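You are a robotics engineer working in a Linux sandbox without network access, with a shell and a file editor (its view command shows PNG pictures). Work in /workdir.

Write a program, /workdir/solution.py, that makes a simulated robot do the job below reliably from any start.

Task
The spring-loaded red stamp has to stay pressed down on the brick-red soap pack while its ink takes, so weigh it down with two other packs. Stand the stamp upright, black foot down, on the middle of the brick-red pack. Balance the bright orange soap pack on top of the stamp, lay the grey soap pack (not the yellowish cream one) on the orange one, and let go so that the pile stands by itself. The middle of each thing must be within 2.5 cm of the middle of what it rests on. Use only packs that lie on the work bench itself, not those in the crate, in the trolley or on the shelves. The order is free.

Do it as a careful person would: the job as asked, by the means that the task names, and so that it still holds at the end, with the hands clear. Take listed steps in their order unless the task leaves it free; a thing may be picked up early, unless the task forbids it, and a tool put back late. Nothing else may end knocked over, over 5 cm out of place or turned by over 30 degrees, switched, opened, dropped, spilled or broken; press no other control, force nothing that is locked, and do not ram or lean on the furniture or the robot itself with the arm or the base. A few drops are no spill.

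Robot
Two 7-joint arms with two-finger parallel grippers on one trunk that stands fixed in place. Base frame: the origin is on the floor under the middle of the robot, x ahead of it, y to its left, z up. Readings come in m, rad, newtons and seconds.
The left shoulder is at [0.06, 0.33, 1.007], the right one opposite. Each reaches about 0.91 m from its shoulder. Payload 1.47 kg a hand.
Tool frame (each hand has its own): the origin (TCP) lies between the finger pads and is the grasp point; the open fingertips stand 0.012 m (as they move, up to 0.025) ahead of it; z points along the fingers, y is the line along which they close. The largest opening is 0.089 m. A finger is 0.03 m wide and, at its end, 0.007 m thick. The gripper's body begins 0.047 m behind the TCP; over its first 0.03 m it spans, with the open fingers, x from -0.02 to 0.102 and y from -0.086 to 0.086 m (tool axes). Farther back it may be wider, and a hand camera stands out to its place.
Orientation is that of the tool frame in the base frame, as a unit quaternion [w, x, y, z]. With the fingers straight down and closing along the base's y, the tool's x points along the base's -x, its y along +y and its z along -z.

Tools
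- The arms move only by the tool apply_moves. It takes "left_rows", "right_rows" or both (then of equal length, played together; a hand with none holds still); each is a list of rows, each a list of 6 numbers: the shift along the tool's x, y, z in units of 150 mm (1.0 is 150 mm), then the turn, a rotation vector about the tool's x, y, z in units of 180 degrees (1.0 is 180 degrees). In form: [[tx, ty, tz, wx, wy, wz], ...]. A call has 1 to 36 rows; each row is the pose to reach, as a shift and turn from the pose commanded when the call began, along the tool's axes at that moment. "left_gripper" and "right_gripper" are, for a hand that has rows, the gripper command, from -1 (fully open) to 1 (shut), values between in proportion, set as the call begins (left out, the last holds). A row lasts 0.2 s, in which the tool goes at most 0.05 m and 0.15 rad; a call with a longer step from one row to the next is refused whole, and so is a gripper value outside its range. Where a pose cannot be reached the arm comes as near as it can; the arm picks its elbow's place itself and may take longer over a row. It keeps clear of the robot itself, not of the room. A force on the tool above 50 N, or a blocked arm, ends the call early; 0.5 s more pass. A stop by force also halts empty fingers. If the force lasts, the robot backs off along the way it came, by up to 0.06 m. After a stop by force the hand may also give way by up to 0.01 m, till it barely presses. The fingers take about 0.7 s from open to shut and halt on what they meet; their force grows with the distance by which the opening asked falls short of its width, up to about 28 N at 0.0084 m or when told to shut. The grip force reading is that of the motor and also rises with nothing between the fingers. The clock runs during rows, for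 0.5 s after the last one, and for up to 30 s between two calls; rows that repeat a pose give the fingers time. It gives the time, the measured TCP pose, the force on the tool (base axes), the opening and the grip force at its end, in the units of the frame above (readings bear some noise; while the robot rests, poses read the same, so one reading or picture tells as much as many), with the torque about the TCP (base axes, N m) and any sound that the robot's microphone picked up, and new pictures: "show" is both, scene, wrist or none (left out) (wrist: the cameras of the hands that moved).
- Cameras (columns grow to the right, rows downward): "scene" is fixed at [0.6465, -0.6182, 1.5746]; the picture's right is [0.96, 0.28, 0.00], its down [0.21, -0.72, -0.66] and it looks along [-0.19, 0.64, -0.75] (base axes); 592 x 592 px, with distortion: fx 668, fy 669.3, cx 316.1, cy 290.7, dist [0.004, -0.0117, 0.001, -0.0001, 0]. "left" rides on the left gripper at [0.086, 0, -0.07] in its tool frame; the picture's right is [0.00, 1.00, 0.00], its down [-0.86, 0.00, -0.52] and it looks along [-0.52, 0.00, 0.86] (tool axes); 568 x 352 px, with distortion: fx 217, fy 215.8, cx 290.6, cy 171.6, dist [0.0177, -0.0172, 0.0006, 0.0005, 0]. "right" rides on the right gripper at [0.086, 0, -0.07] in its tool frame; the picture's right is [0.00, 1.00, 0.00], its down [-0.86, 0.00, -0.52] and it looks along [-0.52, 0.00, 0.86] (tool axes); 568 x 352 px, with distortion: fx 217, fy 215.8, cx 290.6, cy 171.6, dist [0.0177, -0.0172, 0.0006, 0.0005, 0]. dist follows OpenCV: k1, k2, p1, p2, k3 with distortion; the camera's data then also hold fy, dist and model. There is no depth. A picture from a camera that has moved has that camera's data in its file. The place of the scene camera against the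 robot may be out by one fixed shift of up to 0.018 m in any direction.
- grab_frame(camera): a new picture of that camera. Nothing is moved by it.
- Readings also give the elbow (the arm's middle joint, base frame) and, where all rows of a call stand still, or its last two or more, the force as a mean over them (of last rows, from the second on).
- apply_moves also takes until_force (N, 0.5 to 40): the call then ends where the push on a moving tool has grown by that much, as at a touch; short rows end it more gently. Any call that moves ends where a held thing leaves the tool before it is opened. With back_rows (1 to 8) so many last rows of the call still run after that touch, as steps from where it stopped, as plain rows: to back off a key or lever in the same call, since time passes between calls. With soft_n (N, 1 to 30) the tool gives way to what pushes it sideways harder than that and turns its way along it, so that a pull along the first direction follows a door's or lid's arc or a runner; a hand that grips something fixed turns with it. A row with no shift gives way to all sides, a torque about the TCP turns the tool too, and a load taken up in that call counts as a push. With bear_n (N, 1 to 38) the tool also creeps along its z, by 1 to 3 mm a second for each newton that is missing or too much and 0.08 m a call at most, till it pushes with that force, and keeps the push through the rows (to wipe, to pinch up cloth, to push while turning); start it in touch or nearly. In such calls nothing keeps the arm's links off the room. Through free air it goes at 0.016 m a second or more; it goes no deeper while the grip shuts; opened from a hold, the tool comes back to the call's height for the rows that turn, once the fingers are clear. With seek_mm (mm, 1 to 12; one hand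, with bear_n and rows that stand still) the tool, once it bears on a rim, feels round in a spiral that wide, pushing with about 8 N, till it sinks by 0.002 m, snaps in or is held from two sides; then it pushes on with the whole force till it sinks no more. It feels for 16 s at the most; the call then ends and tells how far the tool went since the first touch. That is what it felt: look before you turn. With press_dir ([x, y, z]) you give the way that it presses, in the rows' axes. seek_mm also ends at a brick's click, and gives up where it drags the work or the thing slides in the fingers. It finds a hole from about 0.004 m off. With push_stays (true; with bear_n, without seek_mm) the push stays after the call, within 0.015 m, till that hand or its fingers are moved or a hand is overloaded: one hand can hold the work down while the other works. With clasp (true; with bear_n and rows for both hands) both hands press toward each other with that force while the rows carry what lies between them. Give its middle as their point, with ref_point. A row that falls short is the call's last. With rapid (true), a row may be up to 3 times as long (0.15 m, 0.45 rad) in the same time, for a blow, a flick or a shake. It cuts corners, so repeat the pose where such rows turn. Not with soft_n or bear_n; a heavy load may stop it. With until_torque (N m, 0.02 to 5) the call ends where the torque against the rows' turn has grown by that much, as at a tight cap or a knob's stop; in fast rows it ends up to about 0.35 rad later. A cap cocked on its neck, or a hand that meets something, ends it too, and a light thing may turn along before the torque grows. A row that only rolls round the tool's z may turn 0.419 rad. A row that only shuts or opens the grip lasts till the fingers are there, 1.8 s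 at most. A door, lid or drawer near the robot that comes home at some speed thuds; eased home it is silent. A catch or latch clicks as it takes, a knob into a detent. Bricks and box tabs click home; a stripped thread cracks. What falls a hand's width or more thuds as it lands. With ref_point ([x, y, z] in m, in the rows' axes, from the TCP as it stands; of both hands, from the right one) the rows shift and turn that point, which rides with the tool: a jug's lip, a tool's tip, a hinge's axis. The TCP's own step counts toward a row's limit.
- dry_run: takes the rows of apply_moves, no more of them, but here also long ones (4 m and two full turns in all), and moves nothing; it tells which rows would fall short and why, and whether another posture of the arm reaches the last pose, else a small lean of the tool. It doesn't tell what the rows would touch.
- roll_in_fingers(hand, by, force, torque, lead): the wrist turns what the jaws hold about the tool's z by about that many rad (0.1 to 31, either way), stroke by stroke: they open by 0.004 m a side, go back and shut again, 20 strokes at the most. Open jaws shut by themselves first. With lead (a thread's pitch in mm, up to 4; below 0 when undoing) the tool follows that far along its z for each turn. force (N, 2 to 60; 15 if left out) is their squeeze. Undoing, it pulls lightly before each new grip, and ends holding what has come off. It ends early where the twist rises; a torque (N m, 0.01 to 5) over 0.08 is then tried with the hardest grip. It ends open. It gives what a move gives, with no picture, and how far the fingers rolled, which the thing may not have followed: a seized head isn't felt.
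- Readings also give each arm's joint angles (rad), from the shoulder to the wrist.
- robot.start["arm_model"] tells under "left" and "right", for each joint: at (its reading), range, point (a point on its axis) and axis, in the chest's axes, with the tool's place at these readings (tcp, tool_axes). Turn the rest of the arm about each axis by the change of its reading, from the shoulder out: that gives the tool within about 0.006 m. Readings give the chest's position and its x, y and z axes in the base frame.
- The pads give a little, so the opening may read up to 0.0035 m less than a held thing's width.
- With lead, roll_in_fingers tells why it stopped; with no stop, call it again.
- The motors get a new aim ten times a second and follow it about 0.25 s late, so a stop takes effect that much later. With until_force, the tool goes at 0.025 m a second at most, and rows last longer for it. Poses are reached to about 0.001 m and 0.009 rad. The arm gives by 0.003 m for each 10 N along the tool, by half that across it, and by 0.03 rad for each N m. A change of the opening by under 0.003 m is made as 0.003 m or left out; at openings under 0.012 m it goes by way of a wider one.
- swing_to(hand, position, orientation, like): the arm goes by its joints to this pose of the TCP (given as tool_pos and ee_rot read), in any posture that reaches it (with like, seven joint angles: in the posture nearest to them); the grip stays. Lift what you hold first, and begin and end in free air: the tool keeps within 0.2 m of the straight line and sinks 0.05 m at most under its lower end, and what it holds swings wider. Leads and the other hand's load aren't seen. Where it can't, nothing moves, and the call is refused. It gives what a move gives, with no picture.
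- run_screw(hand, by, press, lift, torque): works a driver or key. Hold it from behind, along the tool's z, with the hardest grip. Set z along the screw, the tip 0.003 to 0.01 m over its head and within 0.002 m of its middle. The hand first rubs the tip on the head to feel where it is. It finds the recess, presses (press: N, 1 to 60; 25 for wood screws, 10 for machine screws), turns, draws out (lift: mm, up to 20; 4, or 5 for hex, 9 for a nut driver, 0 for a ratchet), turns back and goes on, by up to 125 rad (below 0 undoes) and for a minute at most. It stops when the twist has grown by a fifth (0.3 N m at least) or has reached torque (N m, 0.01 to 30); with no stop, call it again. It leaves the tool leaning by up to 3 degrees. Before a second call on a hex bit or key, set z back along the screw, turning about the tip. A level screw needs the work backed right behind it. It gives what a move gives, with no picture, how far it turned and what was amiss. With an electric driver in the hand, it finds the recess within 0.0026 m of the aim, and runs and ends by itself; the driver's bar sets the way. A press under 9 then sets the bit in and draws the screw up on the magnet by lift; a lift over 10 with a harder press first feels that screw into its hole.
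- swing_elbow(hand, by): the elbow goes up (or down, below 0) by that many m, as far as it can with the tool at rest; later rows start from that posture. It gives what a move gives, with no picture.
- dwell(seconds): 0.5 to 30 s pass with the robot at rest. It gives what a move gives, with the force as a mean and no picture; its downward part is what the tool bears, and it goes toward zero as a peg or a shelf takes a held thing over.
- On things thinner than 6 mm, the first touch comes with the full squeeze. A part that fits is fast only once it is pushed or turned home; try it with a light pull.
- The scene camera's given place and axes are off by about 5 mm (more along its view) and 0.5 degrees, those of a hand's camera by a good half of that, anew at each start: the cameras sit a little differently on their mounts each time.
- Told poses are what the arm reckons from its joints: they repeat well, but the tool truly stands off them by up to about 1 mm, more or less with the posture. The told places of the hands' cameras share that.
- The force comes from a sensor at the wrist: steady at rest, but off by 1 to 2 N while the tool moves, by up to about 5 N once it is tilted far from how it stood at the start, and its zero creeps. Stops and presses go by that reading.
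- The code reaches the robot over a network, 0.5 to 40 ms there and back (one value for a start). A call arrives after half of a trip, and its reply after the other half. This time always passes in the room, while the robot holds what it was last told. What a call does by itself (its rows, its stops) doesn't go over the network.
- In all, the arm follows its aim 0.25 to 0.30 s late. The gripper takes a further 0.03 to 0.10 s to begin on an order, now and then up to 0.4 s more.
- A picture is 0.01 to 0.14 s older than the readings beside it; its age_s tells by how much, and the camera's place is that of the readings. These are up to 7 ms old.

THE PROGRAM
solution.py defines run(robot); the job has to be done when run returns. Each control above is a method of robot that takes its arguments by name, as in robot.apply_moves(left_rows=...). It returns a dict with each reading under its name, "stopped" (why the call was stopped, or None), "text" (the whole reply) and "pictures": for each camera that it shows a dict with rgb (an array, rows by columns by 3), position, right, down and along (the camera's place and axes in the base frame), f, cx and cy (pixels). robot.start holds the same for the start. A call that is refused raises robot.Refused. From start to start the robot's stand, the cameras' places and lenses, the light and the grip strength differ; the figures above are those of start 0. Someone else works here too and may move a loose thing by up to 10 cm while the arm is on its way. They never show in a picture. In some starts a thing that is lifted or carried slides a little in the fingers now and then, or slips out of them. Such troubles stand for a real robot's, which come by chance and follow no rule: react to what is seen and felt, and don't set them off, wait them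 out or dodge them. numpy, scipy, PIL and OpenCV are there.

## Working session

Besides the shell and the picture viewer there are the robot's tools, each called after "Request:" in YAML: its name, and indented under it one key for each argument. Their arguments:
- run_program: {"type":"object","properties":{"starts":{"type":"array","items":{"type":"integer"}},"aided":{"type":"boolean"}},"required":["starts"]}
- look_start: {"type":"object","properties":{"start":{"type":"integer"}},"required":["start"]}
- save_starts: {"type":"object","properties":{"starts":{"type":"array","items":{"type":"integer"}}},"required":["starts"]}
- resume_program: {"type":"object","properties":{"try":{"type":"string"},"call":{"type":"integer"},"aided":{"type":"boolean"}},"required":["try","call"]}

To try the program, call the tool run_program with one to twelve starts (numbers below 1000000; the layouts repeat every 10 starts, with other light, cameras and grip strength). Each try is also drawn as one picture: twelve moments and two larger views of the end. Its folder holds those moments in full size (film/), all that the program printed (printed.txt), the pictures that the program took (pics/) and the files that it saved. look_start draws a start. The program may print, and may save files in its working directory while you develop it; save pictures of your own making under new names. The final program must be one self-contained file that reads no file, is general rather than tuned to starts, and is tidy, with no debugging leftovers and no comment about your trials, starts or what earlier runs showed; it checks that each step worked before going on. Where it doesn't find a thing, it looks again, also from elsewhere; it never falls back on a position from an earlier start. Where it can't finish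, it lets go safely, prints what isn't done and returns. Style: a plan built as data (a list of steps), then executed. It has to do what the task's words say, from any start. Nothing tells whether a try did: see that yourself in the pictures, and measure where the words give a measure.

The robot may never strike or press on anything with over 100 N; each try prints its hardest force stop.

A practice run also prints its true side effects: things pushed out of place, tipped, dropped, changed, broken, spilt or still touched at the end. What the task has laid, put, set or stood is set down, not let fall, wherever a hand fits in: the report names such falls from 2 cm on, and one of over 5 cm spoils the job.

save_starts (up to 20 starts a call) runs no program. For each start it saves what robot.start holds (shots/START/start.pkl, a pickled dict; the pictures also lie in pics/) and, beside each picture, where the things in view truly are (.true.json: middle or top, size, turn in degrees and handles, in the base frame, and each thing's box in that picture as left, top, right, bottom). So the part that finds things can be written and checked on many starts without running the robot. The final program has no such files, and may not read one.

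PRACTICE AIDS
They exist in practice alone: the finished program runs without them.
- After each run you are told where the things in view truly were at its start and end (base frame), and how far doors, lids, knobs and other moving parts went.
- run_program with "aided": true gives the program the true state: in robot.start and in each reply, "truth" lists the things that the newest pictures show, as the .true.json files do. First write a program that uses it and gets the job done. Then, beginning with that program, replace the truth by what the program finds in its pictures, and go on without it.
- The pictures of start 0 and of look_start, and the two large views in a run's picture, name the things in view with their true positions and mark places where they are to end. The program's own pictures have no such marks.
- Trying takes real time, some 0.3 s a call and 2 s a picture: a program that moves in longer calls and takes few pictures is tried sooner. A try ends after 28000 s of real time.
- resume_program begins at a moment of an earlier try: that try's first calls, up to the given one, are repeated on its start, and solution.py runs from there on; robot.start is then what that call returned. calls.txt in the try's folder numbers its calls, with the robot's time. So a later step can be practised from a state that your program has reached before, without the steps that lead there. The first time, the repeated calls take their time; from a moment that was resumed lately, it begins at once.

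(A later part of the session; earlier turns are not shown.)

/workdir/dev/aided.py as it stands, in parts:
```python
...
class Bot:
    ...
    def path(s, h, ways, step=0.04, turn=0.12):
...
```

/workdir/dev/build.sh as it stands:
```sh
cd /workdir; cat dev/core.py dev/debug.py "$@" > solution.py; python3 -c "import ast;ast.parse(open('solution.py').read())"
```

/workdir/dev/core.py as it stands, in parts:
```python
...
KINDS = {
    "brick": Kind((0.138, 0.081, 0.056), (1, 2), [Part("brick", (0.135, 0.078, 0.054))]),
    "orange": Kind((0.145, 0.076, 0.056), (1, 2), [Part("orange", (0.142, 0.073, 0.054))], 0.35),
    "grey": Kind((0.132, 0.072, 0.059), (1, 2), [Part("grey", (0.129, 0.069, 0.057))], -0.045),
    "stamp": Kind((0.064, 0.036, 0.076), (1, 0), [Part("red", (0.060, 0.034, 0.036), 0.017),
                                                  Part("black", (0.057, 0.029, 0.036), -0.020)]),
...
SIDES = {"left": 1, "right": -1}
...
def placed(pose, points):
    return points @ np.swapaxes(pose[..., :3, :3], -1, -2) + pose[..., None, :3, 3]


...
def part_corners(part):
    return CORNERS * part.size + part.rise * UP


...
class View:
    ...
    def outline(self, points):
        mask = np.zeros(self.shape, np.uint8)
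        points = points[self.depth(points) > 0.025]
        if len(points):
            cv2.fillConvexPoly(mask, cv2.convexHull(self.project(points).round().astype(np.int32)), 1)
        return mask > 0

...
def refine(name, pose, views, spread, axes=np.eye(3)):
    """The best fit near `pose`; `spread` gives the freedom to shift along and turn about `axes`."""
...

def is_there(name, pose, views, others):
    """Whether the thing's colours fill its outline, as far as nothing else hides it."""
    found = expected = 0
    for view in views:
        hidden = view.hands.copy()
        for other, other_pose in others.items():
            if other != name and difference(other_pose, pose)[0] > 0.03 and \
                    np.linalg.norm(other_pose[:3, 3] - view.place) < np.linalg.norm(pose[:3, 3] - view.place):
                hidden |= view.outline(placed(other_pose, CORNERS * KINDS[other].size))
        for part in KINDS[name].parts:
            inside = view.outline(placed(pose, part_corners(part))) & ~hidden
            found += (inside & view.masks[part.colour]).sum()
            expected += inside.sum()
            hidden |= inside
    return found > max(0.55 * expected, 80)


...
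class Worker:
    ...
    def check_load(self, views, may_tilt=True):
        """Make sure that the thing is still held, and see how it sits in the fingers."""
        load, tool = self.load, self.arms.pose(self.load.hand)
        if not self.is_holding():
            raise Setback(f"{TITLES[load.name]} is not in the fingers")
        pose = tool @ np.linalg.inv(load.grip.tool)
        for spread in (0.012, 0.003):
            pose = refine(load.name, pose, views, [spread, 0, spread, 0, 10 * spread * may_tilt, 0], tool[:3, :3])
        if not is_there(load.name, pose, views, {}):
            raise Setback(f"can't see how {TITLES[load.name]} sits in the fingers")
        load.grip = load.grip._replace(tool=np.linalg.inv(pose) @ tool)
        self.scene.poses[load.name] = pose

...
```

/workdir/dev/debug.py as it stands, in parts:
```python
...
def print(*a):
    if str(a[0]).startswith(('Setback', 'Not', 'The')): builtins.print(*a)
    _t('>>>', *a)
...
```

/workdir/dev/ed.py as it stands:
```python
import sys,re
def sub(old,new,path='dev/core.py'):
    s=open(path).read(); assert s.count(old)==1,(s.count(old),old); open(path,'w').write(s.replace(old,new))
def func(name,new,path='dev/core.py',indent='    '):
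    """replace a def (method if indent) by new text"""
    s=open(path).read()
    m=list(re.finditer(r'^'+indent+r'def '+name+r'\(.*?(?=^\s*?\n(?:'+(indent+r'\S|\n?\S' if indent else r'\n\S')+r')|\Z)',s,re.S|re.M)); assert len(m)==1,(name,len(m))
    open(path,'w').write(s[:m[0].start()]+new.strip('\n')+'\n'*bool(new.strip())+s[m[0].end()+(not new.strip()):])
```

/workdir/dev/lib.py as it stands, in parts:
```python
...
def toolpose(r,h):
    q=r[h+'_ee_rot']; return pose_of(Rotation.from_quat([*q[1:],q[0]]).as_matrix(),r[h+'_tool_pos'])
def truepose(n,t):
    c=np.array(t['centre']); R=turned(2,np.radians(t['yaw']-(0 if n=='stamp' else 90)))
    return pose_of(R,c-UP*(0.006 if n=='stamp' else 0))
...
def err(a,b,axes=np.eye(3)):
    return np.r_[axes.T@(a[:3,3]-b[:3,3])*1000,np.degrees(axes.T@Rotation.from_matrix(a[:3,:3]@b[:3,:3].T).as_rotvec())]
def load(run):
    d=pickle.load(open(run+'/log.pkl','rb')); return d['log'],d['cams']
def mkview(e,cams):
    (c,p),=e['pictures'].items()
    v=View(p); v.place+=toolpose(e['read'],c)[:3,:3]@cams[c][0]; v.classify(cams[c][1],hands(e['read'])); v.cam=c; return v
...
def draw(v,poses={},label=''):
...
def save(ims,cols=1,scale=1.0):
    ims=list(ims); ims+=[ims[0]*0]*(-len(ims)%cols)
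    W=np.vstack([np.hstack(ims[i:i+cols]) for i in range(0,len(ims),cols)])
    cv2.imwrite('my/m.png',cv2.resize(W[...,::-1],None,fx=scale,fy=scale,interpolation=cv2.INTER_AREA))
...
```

```bash
cd /workdir; sed -n 1,62p runs/011_start0/trace.txt | cut -c1-210; grep -n "can't see" runs/011_start1/trace.txt runs/011_start3/trace.txt | cut -c1-60
```

```text
[6 14s] survey 2 2.3s bench 0.8507028736808271 brick d[1.3 1.4 1.2] yaw 2 tilt 0/0 | orange d[2.3 1.1 0.2] yaw 2 tilt 0/0 | grey d[0.7 3.2 0.3] yaw -4 tilt 0/0 | stamp d[-0.8  1.7  2.4] yaw 0 tilt 0/0   strays 
[6 14s] >>> Setting the stamp on the brick-red pack.
[8 18s] choose 0.1s Step(thing='stamp', base='brick') ('right', array([90.4, -0. , 20.6]), array([36. , 56. , 16.2]))
[10 21s]  follow inspect brick d[1.4 0.6 1.2] yaw 1 tilt 0/0
[12 23s]  follow pick/inspect stamp d[0.6 0.2 2.4] yaw 0 tilt 0/0
[17 31s]  follow pick stamp d[-0.3  1.9  2.4] yaw 0 tilt 0/0
[22 38s]  load pick 1 0.1s slide [-1.5 -0.   1.4] 0 stamp d[-0.4  1.2 -0.2] yaw 0 tilt 0/0 w 0.036
[27 42s]  load put 2 0.1s slide [-1.4 -0.   1.8] 2 stamp d[ 0.1  0.9 -0.5] yaw 0 tilt 2/0 w 0.036
[31 48s]  load put/line_up 2 0.1s slide [0.3 0.  0.7] 2 stamp d[2.6 0.3 0.8] yaw 0 tilt 0/2 w 0.036
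[31 48s]    track put/line_up/check_base brick 1.9 4
[34 50s]  load put/line_up 2 0.1s slide [0.1 0.  1.2] 2 stamp d[2.5 0.1 0.4] yaw 0 tilt 0/2 w 0.036
[34 50s]    track put/line_up/check_base brick 1.2 5
[37 54s]  touched 0.9 [0.4, -0.4, 0.5] [ 0.3 -0.1 19. ]
[39 54s]  load put 2 0.1s slide [-0.5 -0.   1.3] 1 stamp d[ 1.7  0.1 -0.2] yaw 0 tilt 0/2 w 0.036
[47 67s] survey 2 2.4s bench 0.8507028736808271 brick d[ 3.5  0.4 -0.8] yaw 1 tilt 0/0 | orange d[3.2 0.9 0.7] yaw 2 tilt 0/0 | grey d[0.4 1.8 0.5] yaw -2 tilt 0/0 | stamp d[-0.4  0.9  1.6] yaw 4 tilt 0/0   str
[47 67s] >>> Setting the orange pack on the stamp.
[49 71s] choose 0.0s Step(thing='orange', base='stamp') ('right', array([ 1.8, -0. , 20.6]), array([76. , 88.8, 24.3]))
[51 74s]  follow inspect stamp d[0.7 0.6 1.6] yaw 1 tilt 0/0
[54 77s]  follow pick/inspect orange d[1.4 0.6 0.7] yaw 0 tilt 0/0
[56 80s]   TRUE orange [0.62, -0.3, 0.878] -> [0.609, -0.283, 0.878] 91.0 0
[57 80s]   TRUE orange [0.609, -0.283, 0.878] -> [0.577, -0.235, 0.878] 92.0 0
[59 80s]    track pick/follow orange 76.6 3
[59 80s] >>> Setback: the orange pack has moved.
[64 87s] survey 2 2.2s bench 0.8507028736808271 brick d[2.8 0.4 0.2] yaw 1 tilt 0/0 | orange d[-4.2  2.5  2.9] yaw 2 tilt 0/0 | grey d[1.1 2.5 0.5] yaw -1 tilt 0/0 | stamp d[-0.   1.3  0.9] yaw 2 tilt 0/0   str
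[70 100s] survey 4 4.6s bench 0.8507028736808271 brick d[ 1.9  0.6 -0.3] yaw 0 tilt 0/0 | orange d[1.5 0.6 0.1] yaw 1 tilt 0/0 | grey d[ 1.4  1.3 -1.3] yaw 0 tilt 0/0 | stamp d[ 1.1  1.  -0.6] yaw 1 tilt 0/0   
[70 100s] >>> Setting the orange pack on the stamp.
[72 106s] choose 0.0s Step(thing='orange', base='stamp') ('right', array([ 2.6, -0. , 20.6]), array([76. , 88.8, 24.3]))
[74 109s]  follow inspect stamp d[ 1.   0.9 -0.6] yaw 1 tilt 0/0
[76 111s]  follow pick/inspect orange d[ 1.  -0.1  0.1] yaw 0 tilt 0/0
[81 115s]  follow pick orange d[ 1.3 -0.5  0.1] yaw 1 tilt 0/0
[86 122s]  load pick 1 0.0s slide [-1.2  0.   1.1] -0 orange d[ 0.9  0.5 -1.8] yaw 1 tilt 0/0 w 0.076
[91 127s]  load put 2 0.1s slide [-0.9 -0.  -0.7] -1 orange d[ 0.2  0.4 -0.1] yaw 1 tilt 1/0 w 0.076
[95 131s]  load put/line_up 2 0.1s slide [-1.1 -0.  -0.2] -2 orange d[ 0.  -0.2 -0.7] yaw 1 tilt 1/1 w 0.076
[95 131s]    track put/line_up/check_base brick 1.5 2
[98 133s]  load put/line_up 2 0.1s slide [-1.1 -0.   0.1] -1 orange d[ 0.2  0.2 -0.3] yaw 1 tilt 0/2 w 0.076
[98 133s]    track put/line_up/check_base brick 0.5 1
[113 148s]  touched 5.2 [0.3, -0.4, 0.1] [ 0.7  0.2 22.1]
[115 148s]  load put 2 0.0s slide [-1.2 -0.  -0.2] -1 orange d[ 0.6 -0.1 -0.5] yaw 1 tilt 0/1 w 0.076
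[122 158s] survey 2 2.2s bench 0.8507028736808271 brick d[2.5 0.8 0.3] yaw 0 tilt 0/0 | orange d[1.  0.  2.3] yaw -0 tilt 0/0 | grey d[1.5 1.5 0.3] yaw -1 tilt 0/0 | stamp d[4.5 0.8 5.3] yaw -1 tilt 0/0   stray
[122 158s] >>> Setting the grey pack on the orange pack.
[124 162s] choose 0.0s Step(thing='grey', base='orange') ('left', array([-1.3, -0. , 27.5]), array([72. , 88.8, 25.6]))
[126 165s]  follow inspect orange d[-0.5 -0.4  2.3] yaw 0 tilt 0/0
[129 169s]  follow pick/inspect grey d[ 0.2 -0.1  0.3] yaw 1 tilt 0/0
[134 173s]  follow pick grey d[-1.5  0.3  0.3] yaw 0 tilt 0/0
[139 181s] >>> Setback: can't see how the grey pack sits in the fingers.
[144 190s]   stopped let_go stopped in row 5 (left hand): the force on the tool changed by as much as was asked; the commanded pose now lies on the row's line, as far along as the tool got
[151 200s] survey 2 1.9s bench 0.8507028736808271 brick d[ 2.8  1.2 -0.5] yaw -1 tilt 0/0 | orange d[1.5 0.5 2.5] yaw 0 tilt 0/0 | grey d[0.9 2.3 1.1] yaw -1 tilt 0/0 | stamp d[4.8 1.2 5. ] yaw -2 tilt 0/0   st
[157 214s] survey 4 4.0s bench 0.8507028736808271 brick d[ 2.1 -1.1 -0.8] yaw 1 tilt 0/0 | orange d[ 1.5  0.2 -1.1] yaw 1 tilt 0/0 | grey d[1.5 2.  0.3] yaw 0 tilt 0/0 | stamp d[ 4.1 -1.1  3. ] yaw -0 tilt 0/0 
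[157 214s] >>> Setting the grey pack on the orange pack.
[159 219s] choose 0.0s Step(thing='grey', base='orange') ('left', array([ 0.2, -0. , 27.5]), array([72. , 88.8, 25.6]))
[161 222s]  follow inspect orange d[ 0.4 -0.6 -1.1] yaw 1 tilt 0/0
[164 226s]  follow pick/inspect grey d[0.2 0.2 0.3] yaw 1 tilt 0/0
[169 230s]  follow pick grey d[0.2 0.2 0.3] yaw 1 tilt 0/0
[174 238s] >>> Setback: can't see how the grey pack sits in the fingers.
[179 247s]   stopped let_go stopped in row 5 (left hand): the force on the tool changed by as much as was asked; the commanded pose now lies on the row's line, as far along as the tool got
[186 256s] survey 2 1.9s bench 0.8507028736808271 brick d[ 4.1  0.4 -0.4] yaw -1 tilt 0/0 | orange d[ 1.6 -0.1  2.3] yaw -0 tilt 0/0 | grey d[ 1.9  2.  -0.5] yaw -2 tilt 0/0 | stamp d[6.1 0.4 5. ] yaw -2 tilt 0
[192 270s] survey 4 3.3s bench 0.8507028736808271 brick d[ 2.4  1.1 -1.2] yaw 1 tilt 0/0 | orange d[ 0.9 -0.1 -0.7] yaw 1 tilt 0/0 | grey d[ 1.5  1.4 -0.6] yaw -1 tilt 0/0 | stamp d[4.4 1.1 3. ] yaw -0 tilt 0/0
[192 270s] >>> Setting the grey pack on the orange pack.
[194 275s] choose 0.0s Step(thing='grey', base='orange') ('left', array([ 0.5, -0. , 27.5]), array([72. , 88.8, 25.6]))
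[196 278s]  follow inspect orange d[ 0.1 -0.8 -0.7] yaw 1 tilt 0/0
[199 282s]  follow pick/inspect grey d[ 0.1  0.1 -0.6] yaw -0 tilt 0/0
[204 286s]  follow pick grey d[-2.   0.1 -0.6] yaw 0 tilt 0/0
runs/011_start1/trace.txt:36:[127 164s] >>> Setback: can't s
runs/011_start1/trace.txt:45:[162 222s] >>> Setback: can't s
runs/011_start1/trace.txt:54:[192 272s] >>> Setback: can't s
runs/011_start1/trace.txt:73:[259 383s] >>> Setback: can't s
runs/011_start1/trace.txt:82:[294 442s] >>> Setback: can't s
runs/011_start3/trace.txt:46:[144 184s] >>> Setback: can't s
runs/011_start3/trace.txt:55:[179 240s] >>> Setback: can't s
runs/011_start3/trace.txt:64:[209 289s] >>> Setback: can't s
runs/011_start3/trace.txt:73:[244 347s] >>> Setback: can't s
runs/011_start3/trace.txt:82:[274 396s] >>> Setback: can't s
```

```bash
cd /workdir && python3 - <<'E'
import sys; sys.path.insert(0,'dev')
from lib import *
ims=[]
for r,ns in(('011_start0',(133,139)),('011_start1',(127,)),('011_start3',(144,))):
    log,cams=load('runs/'+r)
    for n in ns:
        e=min(log,key=lambda e:abs(e['n']-n)); ims.append(draw(mkview(e,cams),{'grey':truepose('grey',e['truth']['grey'])},f"{e['n']} {e['tag']}"))
save(ims,1,0.9)
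E
```

```text
(no output)
```

View /workdir/my/m.png

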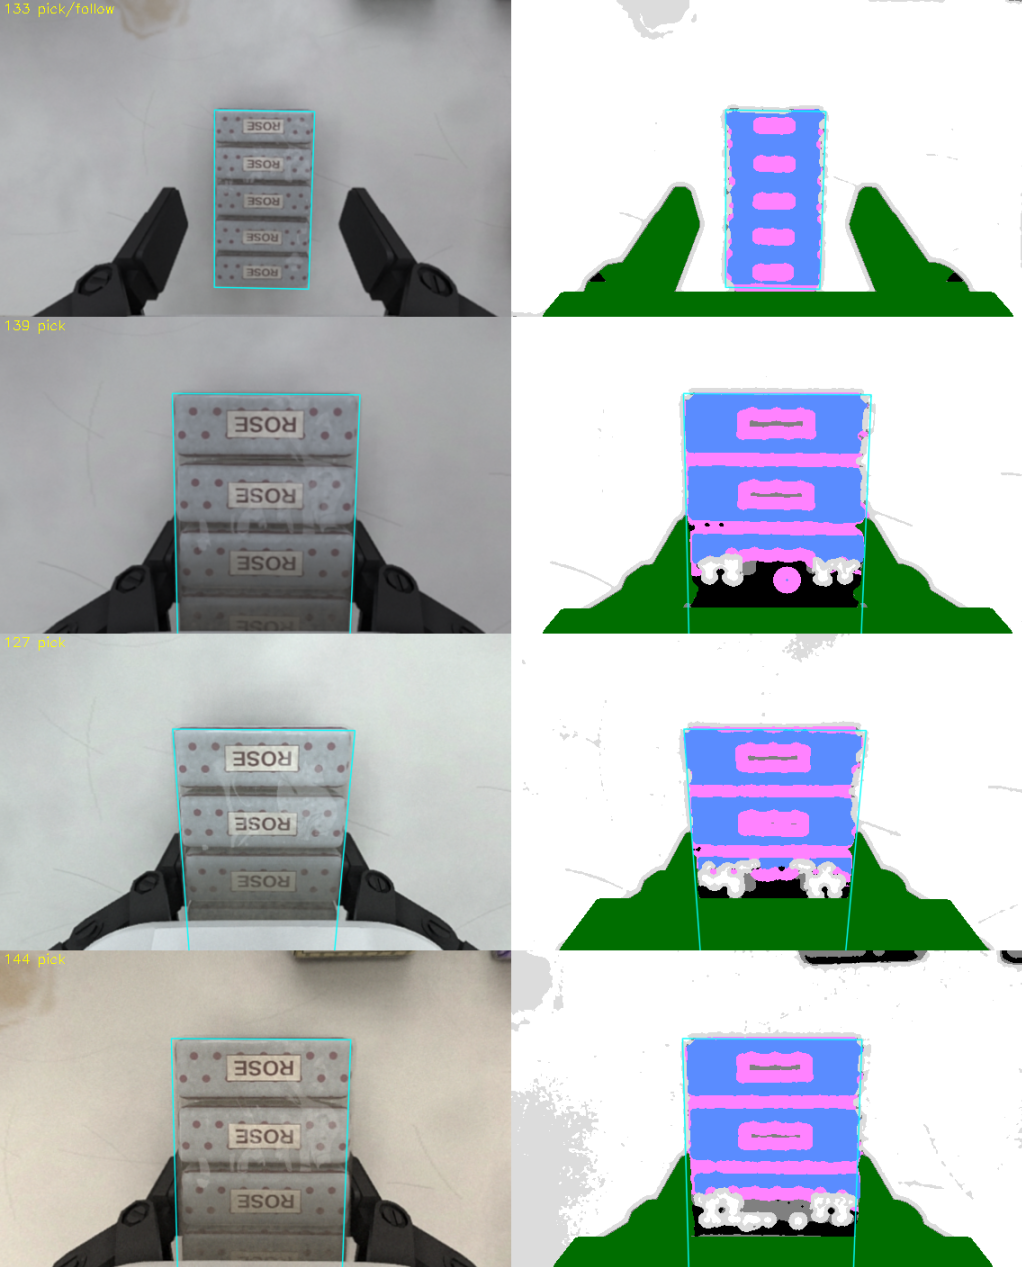

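```bash
cd /workdir && cat > dev/held.py <<'E'
import sys; sys.path.insert(0,'dev')
from lib import *
import core
def cover(n,pose,v):
    i=v.outline(placed(pose,part_corners(KINDS[n].parts[0])))&~v.hands
    return (i&v.masks[KINDS[n].parts[0].colour]).sum()/max(i.sum(),1)
for r in sys.argv[2:]:
    log,cams=load(r); n=sys.argv[1]; k=0
    for i,e in enumerate(log):
        if e['held']!=n or e['truth'][n]['tilt']>1: continue
        T=truepose(n,e['truth'][n]); c=list(e['pictures'])[0]
        h=min(SIDES,key=lambda h:np.linalg.norm(toolpose(e['read'],h)[:3,3]-T[:3,3]))
        if c!=h or (k:=k+1)>4: continue
        vs=[mkview(x,cams) for x in log if abs(x['n']-e['n'])<=1 and x['read']['clock']-e['read']['clock']<1 and x['tag']==e['tag'] and x['held']==n]
        v=[x for x in vs if x.cam==h][0]; ax=toolpose(e['read'],h)[:3,:3]
        f0=refine(n,T,[v],[.004,0,.004,0,0,0],ax); f1=refine(n,T,vs,[.004,0,.004,0,.06,0],ax)
        print(r[5:],e['n'],e['tag'],len(vs),'locked',err(f0,T,ax)[[0,2]],'free',err(f1,T,ax)[[0,2,4]],'cover %.2f'%cover(n,f0,v),is_there(n,f0,[v],{}))
E
python3 dev/held.py grey runs/011_start*
```

```text
011_start0 139 pick 1 locked [-0.   2.5] free [-0.   1.  -3.5] cover 0.50 False
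011_start0 141 let_go/put 2 locked [0.1 3. ] free [ 0.1  2.4 -0.9] cover 0.50 False
011_start0 174 pick 1 locked [0.3 2.3] free [ 0.3  1.  -1.9] cover 0.50 False
011_start0 176 let_go/put 2 locked [0.5 3.4] free [ 0.6  1.9 -2. ] cover 0.49 False
011_start1 127 pick 1 locked [0.1 2.6] free [-0.2  1.7 -1.4] cover 0.49 False
011_start1 129 let_go/put 2 locked [0.1 2.3] free [-0.3  0.7 -2.1] cover 0.50 False
011_start1 162 pick 1 locked [-0.1  3.8] free [-0.3  2.9 -1. ] cover 0.52 False
011_start1 192 pick 1 locked [0.  3.1] free [-0.   3.  -0.2] cover 0.54 False
011_start3 144 pick 1 locked [-0.   3.3] free [0.1 5.6 2.7] cover 0.49 False
011_start3 146 let_go/put 2 locked [-0.2  3.6] free [-0.1  5.5  2.1] cover 0.49 False
011_start3 179 pick 1 locked [0.2 3.1] free [0.2 4.  1.2] cover 0.50 False
011_start3 209 pick 1 locked [0.4 2.5] free [ 0.4  1.7 -0.8] cover 0.49 False
```

```bash
cd /workdir && python3 - <<'E'
import sys; sys.path.insert(0,'dev')
from ed import *
sub('''def is_there(name, pose, views, others):
    """Whether the thing's colours fill its outline, as far as nothing else hides it."""''','''def is_there(name, pose, views, others, share=0.55):
    """Whether the thing's colours fill this share of its outline, as far as nothing else hides it."""''')
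sub('max(0.55 * expected, 80)','max(share * expected, 80)')
sub('is_there(load.name, pose, views, {})','is_there(load.name, pose, views, {}, share=0.25)')
E
bash dev/build.sh
```

```text
(no output)
```

Request:
run_program:
  starts: [0,2,4,5]
  aided: true

```text
start 0: the program ran to its end; ended at 175 s after 143 calls; force stops 0; side effects: none; picture: runs/012_start0/film.png
truly, at the start (base frame, m): self-inking stamp middle [0.6, 0.07, 0.894], turned 90.0 degrees; turmeric soap pack middle [0.62, -0.1, 0.878], turned 90.0 degrees; sticky herbal soap pack middle [0.62, -0.3, 0.878], turned 90.0 degrees; dusty rose soap pack middle [0.64, 0.2, 0.879], turned 90.0 degrees; stamp's sprung foot middle [0.6, 0.07, 0.869], slid to -0.0 (shut 0.0, open 0.012)
truly, at the end (base frame, m): self-inking stamp middle [0.62, -0.099, 0.938], turned 0.0 degrees; turmeric soap pack middle [0.62, -0.1, 0.878], turned 90.0 degrees; sticky herbal soap pack middle [0.619, -0.099, 0.998], turned 91.0 degrees; dusty rose soap pack middle [0.618, -0.099, 1.055], turned 76.0 degrees; stamp's sprung foot middle [0.62, -0.099, 0.925], slid to 0.012 (shut 0.0, open 0.012)
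truly, parts that move: stamp's sprung foot slides from 0 (shut) to 12 (open) mm: -0 at the start, -0 to 12 on the way, 12 at the end
The pile stands.

start 2: the program ran to its end; ended at 216 s after 168 calls; force stops 0; side effects: none; picture: runs/012_start2/film.png
truly, at the start (base frame, m): self-inking stamp middle [0.55, 0.12, 0.894], turned 90.0 degrees; turmeric soap pack middle [0.57, -0.05, 0.878], turned 90.0 degrees; sticky herbal soap pack middle [0.57, -0.25, 0.878], turned 90.0 degrees; dusty rose soap pack middle [0.59, 0.25, 0.879], turned 90.0 degrees; stamp's sprung foot middle [0.55, 0.12, 0.869], slid to -0.0 (shut 0.0, open 0.012)
truly, at the end (base frame, m): self-inking stamp middle [0.565, -0.05, 0.938], turned 0.0 degrees; turmeric soap pack middle [0.57, -0.05, 0.878], turned 90.0 degrees; sticky herbal soap pack middle [0.564, -0.048, 0.998], turned 90.0 degrees; dusty rose soap pack middle [0.565, -0.048, 1.055], turned 90.0 degrees; stamp's sprung foot middle [0.565, -0.05, 0.925], slid to 0.012 (shut 0.0, open 0.012)
truly, parts that move: stamp's sprung foot slides from 0 (shut) to 12 (open) mm: -0 at the start, -0 to 12 on the way, 12 at the end; scan key slides from 0 (shut) to 2 (open) mm: -0 at the start, -0 to -0 on the way, -0 at the end; kitchen scale tare button slides from 0 (shut) to 2 (open) mm: -0 at the start, -0 to -0 on the way, -0 at the end
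Setback: the grey pack has moved.
The pile stands.

start 4: the program ran to its end; ended at 500 s after 382 calls; force stops 0; side effects: none; picture: runs/012_start4/film.png
truly, at the start (base frame, m): self-inking stamp middle [0.55, 0.17, 0.894], turned 90.0 degrees; turmeric soap pack middle [0.57, 0.0, 0.878], turned 90.0 degrees; sticky herbal soap pack middle [0.57, -0.2, 0.878], turned 90.0 degrees; dusty rose soap pack middle [0.59, 0.3, 0.879], turned 90.0 degrees; stamp's sprung foot middle [0.55, 0.17, 0.869], slid to -0.0 (shut 0.0, open 0.012)
truly, at the end (base frame, m): self-inking stamp middle [0.57, 0.0, 0.938], turned 1.0 degrees; turmeric soap pack middle [0.57, 0.0, 0.878], turned 90.0 degrees; sticky herbal soap pack middle [0.57, 0.0, 0.998], turned 93.0 degrees; dusty rose soap pack middle [0.565, -0.002, 1.055], turned 93.0 degrees; stamp's sprung foot middle [0.57, 0.0, 0.925], slid to 0.012 (shut 0.0, open 0.012)
truly, parts that move: stamp's sprung foot slides from 0 (shut) to 12 (open) mm: -0 at the start, -0 to 12 on the way, 12 at the end
Setback: the orange pack has moved.
Setback: stopped in row 4 (right hand): the held thing left the tool; the commanded pose is now the measured one.
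Setback: stopped in row 6 (left hand): the held thing left the tool; the commanded pose is now the measured one.
Setback: stopped in row 5 (left hand): the held thing left the tool; the commanded pose is now the measured one.
Setback: no way to set the grey pack down as it is held.
The pile stands.

start 5: the program ran to its end; ended at 177 s after 144 calls; force stops 0; side effects: none; picture: runs/012_start5/film.png
truly, at the start (base frame, m): self-inking stamp middle [0.55, 0.12, 0.894], turned 90.0 degrees; turmeric soap pack middle [0.57, -0.05, 0.878], turned 90.0 degrees; sticky herbal soap pack middle [0.57, -0.25, 0.878], turned 90.0 degrees; dusty rose soap pack middle [0.59, 0.25, 0.879], turned 90.0 degrees; stamp's sprung foot middle [0.55, 0.12, 0.869], slid to -0.0 (shut 0.0, open 0.012)
truly, at the end (base frame, m): self-inking stamp middle [0.568, -0.05, 0.938], turned 1.0 degrees; turmeric soap pack middle [0.57, -0.05, 0.878], turned 90.0 degrees; sticky herbal soap pack middle [0.569, -0.048, 0.998], turned 91.0 degrees; dusty rose soap pack middle [0.568, -0.048, 1.055], turned 92.0 degrees; stamp's sprung foot middle [0.568, -0.05, 0.925], slid to 0.012 (shut 0.0, open 0.012)
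truly, parts that move: stamp's sprung foot slides from 0 (shut) to 12 (open) mm: -0 at the start, -0 to 12 on the way, 12 at the end; scan key slides from 0 (shut) to 2 (open) mm: -0 at the start, -0 to -0 on the way, -0 at the end; kitchen scale tare button slides from 0 (shut) to 2 (open) mm: -0 at the start, -0 to -0 on the way, -0 at the end
The pile stands.
```

View /workdir/runs/012_start4/film.png

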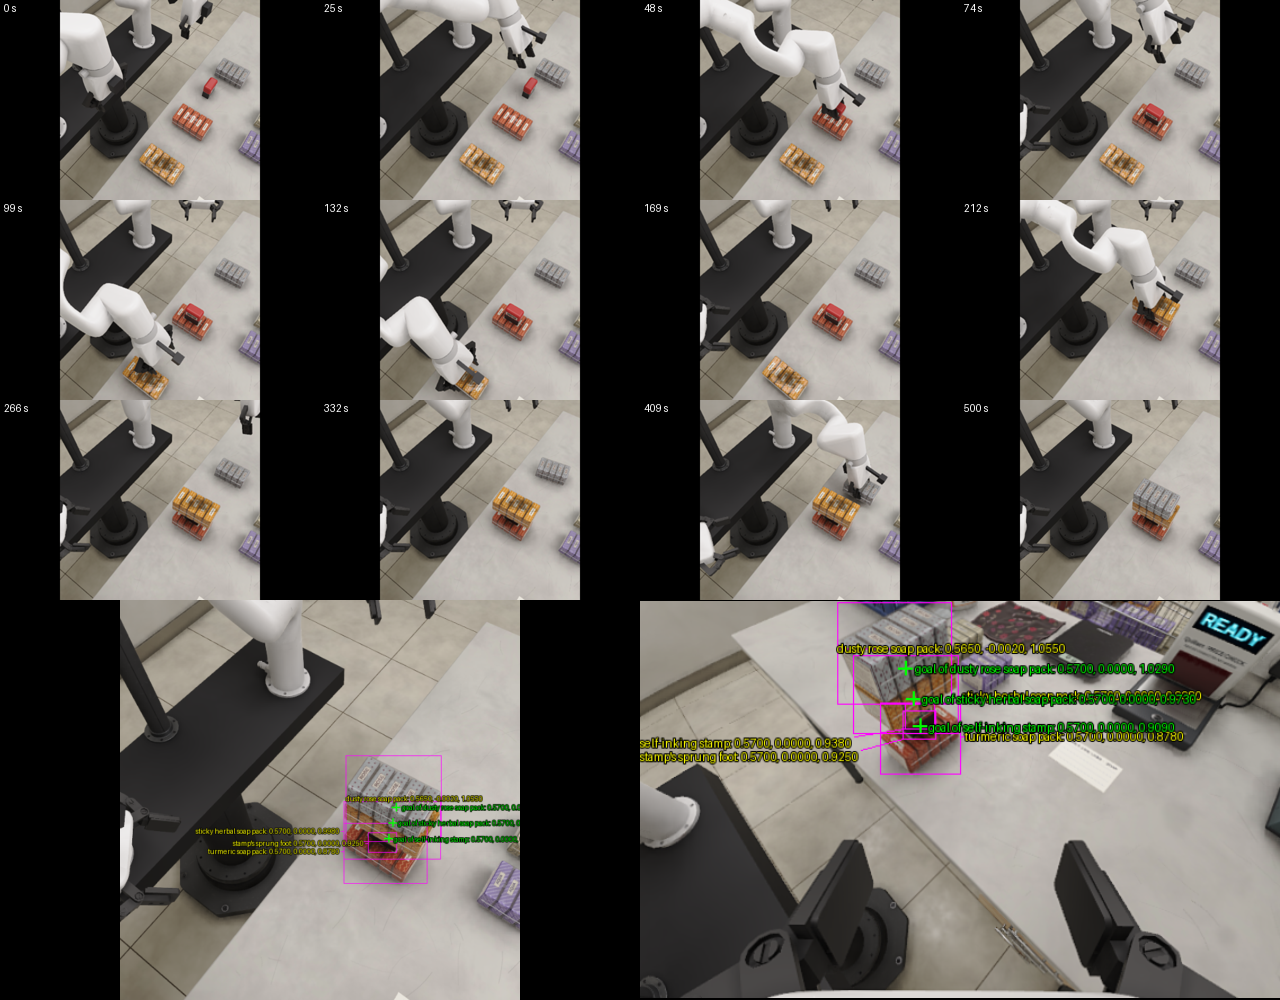

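```bash
cd /workdir; cp dev/core.py dev/core_v2.py; sed -n 14,200p runs/012_start4/trace.txt | grep -v 'check_base\|follow inspect' | sed 's/brick d[^|]*| //; s/bench 0.8[0-9]*//' | cut -c1-190; grep 'line_up 2\|put 2\|touched' runs/012_start2/trace.txt | head -8 | cut -c1-150
```

```text
[41 56s]  load put 2 0.1s slide [-2.4  0.   2.2] 1 stamp d[1.2 0.3 0.4] yaw -0 tilt 1/0 w 0.036
[49 68s] survey 2 2.4s  orange d[ 2.1 -0.2  0.7] yaw 2 tilt 0/0 | grey d[ 2.9  1.9 -0.8] yaw -2 tilt 0/0 MISSING ['stamp'] strays []
[55 82s] survey 4 3.7s  orange d[ 1.3 -0.8  1.1] yaw 1 tilt 0/0 | grey d[ 2.1  1.4 -2.7] yaw -0 tilt 0/0 | stamp d[ 1.2 -0.4 -0.2] yaw 1 tilt 0/0   strays []
[55 82s] >>> Setting the orange pack on the stamp.
[57 88s] choose 0.0s Step(thing='orange', base='stamp') ('right', array([ 0.6, -0. , 20.6]), array([76. , 88.8, 24.3]))
[62 94s]  follow pick/inspect orange d[ 1.3 -0.2  1.1] yaw 0 tilt 0/0
[65 97s]   TRUE orange [0.57, -0.2, 0.878] -> [0.559, -0.241, 0.878] 89.0 0
[67 97s]   TRUE orange [0.559, -0.241, 0.878] -> [0.556, -0.253, 0.878] 89.0 0
[67 97s]    track pick/follow orange 47.5 0
[67 97s] >>> Setback: the orange pack has moved.
[68 98s]   TRUE orange [0.556, -0.253, 0.878] -> [0.552, -0.268, 0.878] 90.0 0
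[72 103s] survey 2 2.2s  orange d[ 2.3 -0.6  1.3] yaw 1 tilt 0/0 | grey d[ 3.1  2.1 -1.9] yaw -2 tilt 0/0 MISSING ['stamp'] strays []
[78 117s] survey 4 3.7s  orange d[ 2.1 -0.4  1.2] yaw 1 tilt 0/0 | grey d[ 1.9  1.2 -2.2] yaw -0 tilt 0/0 | stamp d[ 1.3 -0.1 -0.2] yaw 0 tilt 0/0   strays []
[78 117s] >>> Setting the orange pack on the stamp.
[80 122s] choose 0.0s Step(thing='orange', base='stamp') ('right', array([ 0.9,  0. , 20.6]), array([76. , 88.8, 24.3]))
[85 128s]  follow pick/inspect orange d[ 1.5 -0.4  1.2] yaw 0 tilt 0/0
[90 132s]  follow pick orange d[ 0.9 -0.1  1.2] yaw -0 tilt 0/0
[95 140s]  load pick 1 0.0s slide [-0.9  0.   3.5] -0 orange d[ 1.   0.5 -1.9] yaw 0 tilt 0/0 w 0.076
[100 144s]  load put 2 0.1s slide [-1.3 -0.   2. ] -2 orange d[ 0.4  0.5 -1. ] yaw 0 tilt 2/0 w 0.076
[101 146s]   stopped put/travel/rise stopped in row 4 (right hand): the held thing left the tool; the commanded pose is now the measured one
[101 146s] >>> Setback: stopped in row 4 (right hand): the held thing left the tool; the commanded pose is now the measured one.
[107 155s] survey 2 2.3s  orange d[ 2.1 -1.4  1.3] yaw 2 tilt 0/0 | grey d[ 2.6  1.7 -1. ] yaw -2 tilt 0/0 MISSING ['stamp'] strays []
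[113 169s] survey 4 4.9s  orange d[ 1.3 -0.1  2. ] yaw 1 tilt 0/0 | grey d[ 2.2  1.  -2.9] yaw -0 tilt 0/0 | stamp d[ 1.1 -0.2 -0.7] yaw -1 tilt 0/0   strays []
[113 169s] >>> Setting the orange pack on the stamp.
[115 176s] choose 0.1s Step(thing='orange', base='stamp') ('right', array([-1.1, -0. , 20.6]), array([76. , 88.8, 24.3]))
[120 182s]  follow pick/inspect orange d[ 0.8 -0.7  2. ] yaw 0 tilt 0/0
[125 186s]  follow pick orange d[0.6 0.1 2. ] yaw 0 tilt 0/0
[130 193s]  load pick 1 0.0s slide [-2.3  0.   4.1] -0 orange d[ 1.2  0.2 -1.9] yaw 0 tilt 0/0 w 0.076
[135 198s]  load put 2 0.1s slide [-2.2  0.   2.9] -2 orange d[ 0.5 -0.2 -1. ] yaw 0 tilt 2/0 w 0.076
[139 202s]  load put/line_up 2 0.1s slide [-2.1  0.   2.8] -2 orange d[ 0.9  0.2 -0.3] yaw -0 tilt 0/2 w 0.076
[142 204s]  load put/line_up 2 0.1s slide [-2.1 -0.   2.5] -2 orange d[ 0.5  0.6 -0.1] yaw -1 tilt 1/2 w 0.076
[159 220s]  touched 5.5 [-0.1, 0.3, 1.2] [ 2.4  0.2 22.3]
[161 220s]  load put 2 0.1s slide [-2.5 -0.   3. ] -1 orange d[ 0.4 -0.  -0.9] yaw -1 tilt 0/2 w 0.076
[168 231s] survey 2 2.5s  orange d[ 1.2 -0.7  2.3] yaw 0 tilt 0/0 | grey d[ 2.3  1.7 -1. ] yaw -1 tilt 0/0 | stamp d[ 4.1 -1.9  5. ] yaw -1 tilt 0/0   strays []
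[168 231s] >>> Setting the grey pack on the orange pack.
[170 235s] choose 0.0s Step(thing='grey', base='orange') ('left', array([-1.4,  0. , 20.6]), array([72. , 88.8, 25.7]))
[175 242s]  follow pick/inspect grey d[ 0.4 -0.9 -1. ] yaw 0 tilt 0/0
[180 246s]  follow pick grey d[-0.  -0.2 -1. ] yaw 0 tilt 0/0
[185 254s]  load pick 1 0.0s slide [ 1.1 -0.   2.1] -0 grey d[ 2.1 -0.1 -3. ] yaw 0 tilt 0/0 w 0.072
[190 258s]  load put 2 0.1s slide [ 0.6  0.  -0.8] -3 grey d[-0.1  0.1  0. ] yaw 0 tilt 3/0 w 0.072
[191 260s]   stopped put/travel/rise stopped in row 6 (left hand): the held thing left the tool; the commanded pose is now the measured one
[191 260s] >>> Setback: stopped in row 6 (left hand): the held thing left the tool; the commanded pose is now the measured one.
[197 269s] survey 2 3.0s  orange d[ 1.2 -1.1  2.6] yaw -0 tilt 0/0 | grey d[ 3.5  0.7 -1.1] yaw -1 tilt 0/0 | stamp d[ 4.  -2.1  4.5] yaw -0 tilt 0/0   strays []
[203 284s] survey 4 4.9s  orange d[ 0.9 -1.2 -0.1] yaw 0 tilt 0/0 | grey d[ 2.4  0.2 -0.9] yaw 1 tilt 0/0 | stamp d[ 2.3 -2.6  4. ] yaw -1 tilt 0/0   strays []
[203 284s] >>> Setting the grey pack on the orange pack.
[205 291s] choose 0.0s Step(thing='grey', base='orange') ('left', array([ 0.7, -0. , 20.6]), array([72. , 88.8, 25.6]))
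[210 298s]  follow pick/inspect grey d[ 1.1 -1.1 -0.9] yaw 1 tilt 0/0
[215 302s]  follow pick grey d[ 1.6 -0.5 -0.9] yaw 1 tilt 0/0
[220 309s]  load pick 1 0.0s slide [ 0.1 -0.   1.4] -0 grey d[ 1.2  0.4 -2.9] yaw -0 tilt 0/0 w 0.072
[223 314s]   stopped put/rise stopped in row 5 (left hand): the held thing left the tool; the commanded pose is now the measured one
[223 314s] >>> Setback: stopped in row 5 (left hand): the held thing left the tool; the commanded pose is now the measured one.
[229 323s] survey 2 2.4s  orange d[ 1.7 -1.4  2.2] yaw -0 tilt 0/0 | grey d[ 3.4  1.  -0.7] yaw 0 tilt 0/0 | stamp d[ 3.8 -1.5  4.9] yaw -1 tilt 0/0   strays []
[235 337s] survey 4 3.1s  orange d[ 1.2 -1.3 -0.2] yaw 0 tilt 0/0 | grey d[ 3.2  0.9 -1.9] yaw -2 tilt 0/0 | stamp d[ 1.9 -2.8  4.4] yaw -0 tilt 0/0   strays []
[235 337s] >>> Setting the grey pack on the orange pack.
[237 342s] choose 0.0s Step(thing='grey', base='orange') ('left', array([ 8.6, -0. , 20.6]), array([72. , 88.8, 25.7]))
[242 349s]    track pick/inspect/follow grey 2.9 5
[244 350s]  follow pick/inspect grey d[ 2.3 -2.1 -1.9] yaw 3 tilt 0/0
[249 354s]  follow pick grey d[ 1.7 -0.1 -1.9] yaw 1 tilt 0/0
[254 362s]  load pick 1 0.0s slide [-0.9 -0.   2.2] -0 grey d[ 1.   0.6 -2.7] yaw 0 tilt 0/0 w 0.0724
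[259 366s]  load put 2 0.1s slide [-1.  -0.  -1.9] -3 grey d[-0.  -0.5  0.2] yaw 0 tilt 3/0 w 0.0724
[263 371s]  load put/line_up 2 0.1s slide [-1.3 -0.  10.5] 10 grey d[  4.9   0.7 -10.9] yaw 1 tilt 13/4 w 0.0724
[266 372s]  load put/line_up 2 0.1s slide [13.1 -0.  47. ] 82 grey d[ 22.6   1.5 -44.9] yaw -0 tilt 72/9 w 0.0724
[266 372s] >>> Setback: no way to set the grey pack down as it is held.
[269 375s]  load let_go/put 2 0.1s slide [19.4 -0.  51.8] 90 grey d[ 30.3   1.3 -43.8] yaw -1 tilt 81/9 w 0.072
[269 375s]  aim [630.  180.  916.7] up [1. 0. 0.] [ 0.  -0.  20.3]
[273 379s]  load let_go/put/line_up 2 0.1s slide [18.7 -0.  50.9] 89 grey d[ 36.3  -0.4 -37.6] yaw 2 tilt 89/1 w 0.072
[276 381s]  load let_go/put/line_up 2 0.1s slide [16.3 -0.  50. ] 87 grey d[ 34.7   0.  -36.8] yaw 1 tilt 88/2 w 0.072
[311 417s]   stopped let_go stopped in row 12 (left hand): the force on the tool changed by as much as was asked; the commanded pose now lies on the row's line, as far along as the tool got
[318 428s] survey 2 2.1s  orange d[ 0.3 -1.   1.8] yaw 1 tilt 0/0 | grey d[ 15.6  -8.9 -21.5] yaw -0 tilt 0/0 | stamp d[ 3.6 -1.1  4.7] yaw -1 tilt 0/0   strays ['grey']
[324 442s] survey 4 3.7s  orange d[ 0.7 -0.7  0.5] yaw 0 tilt 0/0 | grey d[ 2.4 -0.  -2.2] yaw 0 tilt 0/0 | stamp d[ 2.6 -3.9  4.2] yaw -0 tilt 0/0   strays []
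[324 442s] >>> Setting the grey pack on the orange pack.
[326 447s] choose 0.0s Step(thing='grey', base='orange') ('left', array([ 0.3, -0. , 20.6]), array([72. , 88.8, 25.7]))
[331 453s]  follow pick/inspect grey d[ 1.4 -0.  -2.2] yaw -0 tilt 0/0
[336 457s]  follow pick grey d[ 0.6  0.2 -2.2] yaw 0 tilt 0/0
[341 464s]  load pick 1 0.0s slide [1.  0.  1.6] -0 grey d[ 2.1 -0.5 -2.4] yaw 0 tilt 0/0 w 0.0728
[346 469s]  load put 2 0.1s slide [ 2.1 -0.   5.9] 5 grey d[ 3.5 -0.4 -6.1] yaw 0 tilt 5/0 w 0.072
[350 473s]  load put/line_up 2 0.1s slide [ 2.  -0.   6.9] 6 grey d[ 3.5  0.9 -7.2] yaw -0 tilt 1/4 w 0.072
[353 475s]  load put/line_up 2 0.1s slide [ 2.3 -0.  10. ] 9 grey d[  4.5  -0.  -10.2] yaw 0 tilt 3/6 w 0.072
[356 476s]  load put/line_up 2 0.0s slide [ 0.7 -0.  -0.4] -2 grey d[ 0.  -0.1 -1.2] yaw 0 tilt 11/9 w 0.072
[359 477s]  load put/line_up 2 0.1s slide [ 1.9 -0.   6.2] 5 grey d[ 4.1  0.1 -6.2] yaw -0 tilt 7/3 w 0.072
[363 479s]  load put/line_up 2 0.1s slide [ 2.5 -0.  10.3] 9 grey d[  5.3   0.  -10.5] yaw 0 tilt 4/5 w 0.072
[366 481s]  load put/line_up 2 0.1s slide [ 2.7 -0.   9.8] 10 grey d[  4.1   0.5 -10.9] yaw -0 tilt 0/9 w 0.072
[368 485s]   TRUE stamp [0.57, 0.0, 0.942] -> [0.57, 0.0, 0.938] 1.0 0
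[368 485s]   TRUE orange [0.57, 0.0, 1.002] -> [0.57, 0.0, 0.998] 92.0 0
[373 489s]  touched 4.800000000000001 [-0.1, 0.1, 1.0] [ 2.9 -0.1 11.8]
[375 489s]  load put 2 0.1s slide [ 2.6 -0.  10.4] 9 grey d[  4.1   0.6 -11.4] yaw -0 tilt 1/9 w 0.072
[376 492s]   TRUE grey [0.567, -0.002, 1.065] -> [0.565, -0.002, 1.055] 93.0 0
[382 500s] survey 2 2.4s  orange d[ 2.  -2.3  2.2] yaw -1 tilt 0/0 | grey d[ 5.3 -0.4  2.3] yaw -0 tilt 0/0 | stamp d[ 4.9 -2.9  5.9] yaw -0 tilt 0/0   strays []
[382 500s] >>> The pile stands.
[382 500s] END {'stamp': ([0.57, 0.0, 0.938], 0), 'brick': ([0.57, 0.0, 0.878], 0), 'orange': ([0.57, 0.0, 0.998], 0), 'grey': ([0.565, -0.002, 1.055], 0)}
[27 42s]  load put 2 0.1s slide [-1.6  0.   2. ] 2 stamp d[-0.3  1.3 -0.4] yaw -0 tilt 2/0 w 0.036
[31 48s]  load put/line_up 2 0.1s slide [1.9 0.  0.3] 5 stamp d[2.  0.6 2. ] yaw 0 tilt 3/2 w 0.036
[34 50s]  load put/line_up 2 0.1s slide [0.2 0.  1.4] 4 stamp d[0.6 0.8 0.4] yaw 0 tilt 1/5 w 0.036
[39 56s]  touched 0.7000000000000001 [-0.1, -0.4, 2.4] [ 0.1 -0.2 16. ]
[41 56s]  load put 2 0.1s slide [0.9 0.  1.1] 6 stamp d[1.8 1.5 1.6] yaw 0 tilt 2/5 w 0.036
[71 94s]  load put 2 0.1s slide [-1.5 -0.   1.7] -1 orange d[ 0.   0.6 -0.6] yaw 1 tilt 2/0 w 0.076
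[75 98s]  load put/line_up 2 0.1s slide [-1.9 -0.   1.5] -2 orange d[ 0.3  0.6 -0.5] yaw -0 tilt 0/2 w 0.076
[78 100s]  load put/line_up 2 0.1s slide [-1.7 -0.   1.3] -1 orange d[-0.1  0.5 -0. ] yaw 0 tilt 0/2 w 0.076
```

```bash
cd /workdir && python3 - <<'E'
import sys; sys.path.insert(0,'dev')
from lib import *
log,cams=load('runs/012_start4'); ims=[]
for n in (22,31,48,49,317,318,262,263):
    e=min(log,key=lambda e:abs(e['n']-n)); ims.append(draw(mkview(e,cams),{},f"{e['n']} {e['tag']}"))
save(ims,2,0.75)
E
```

```text
(no output)
```

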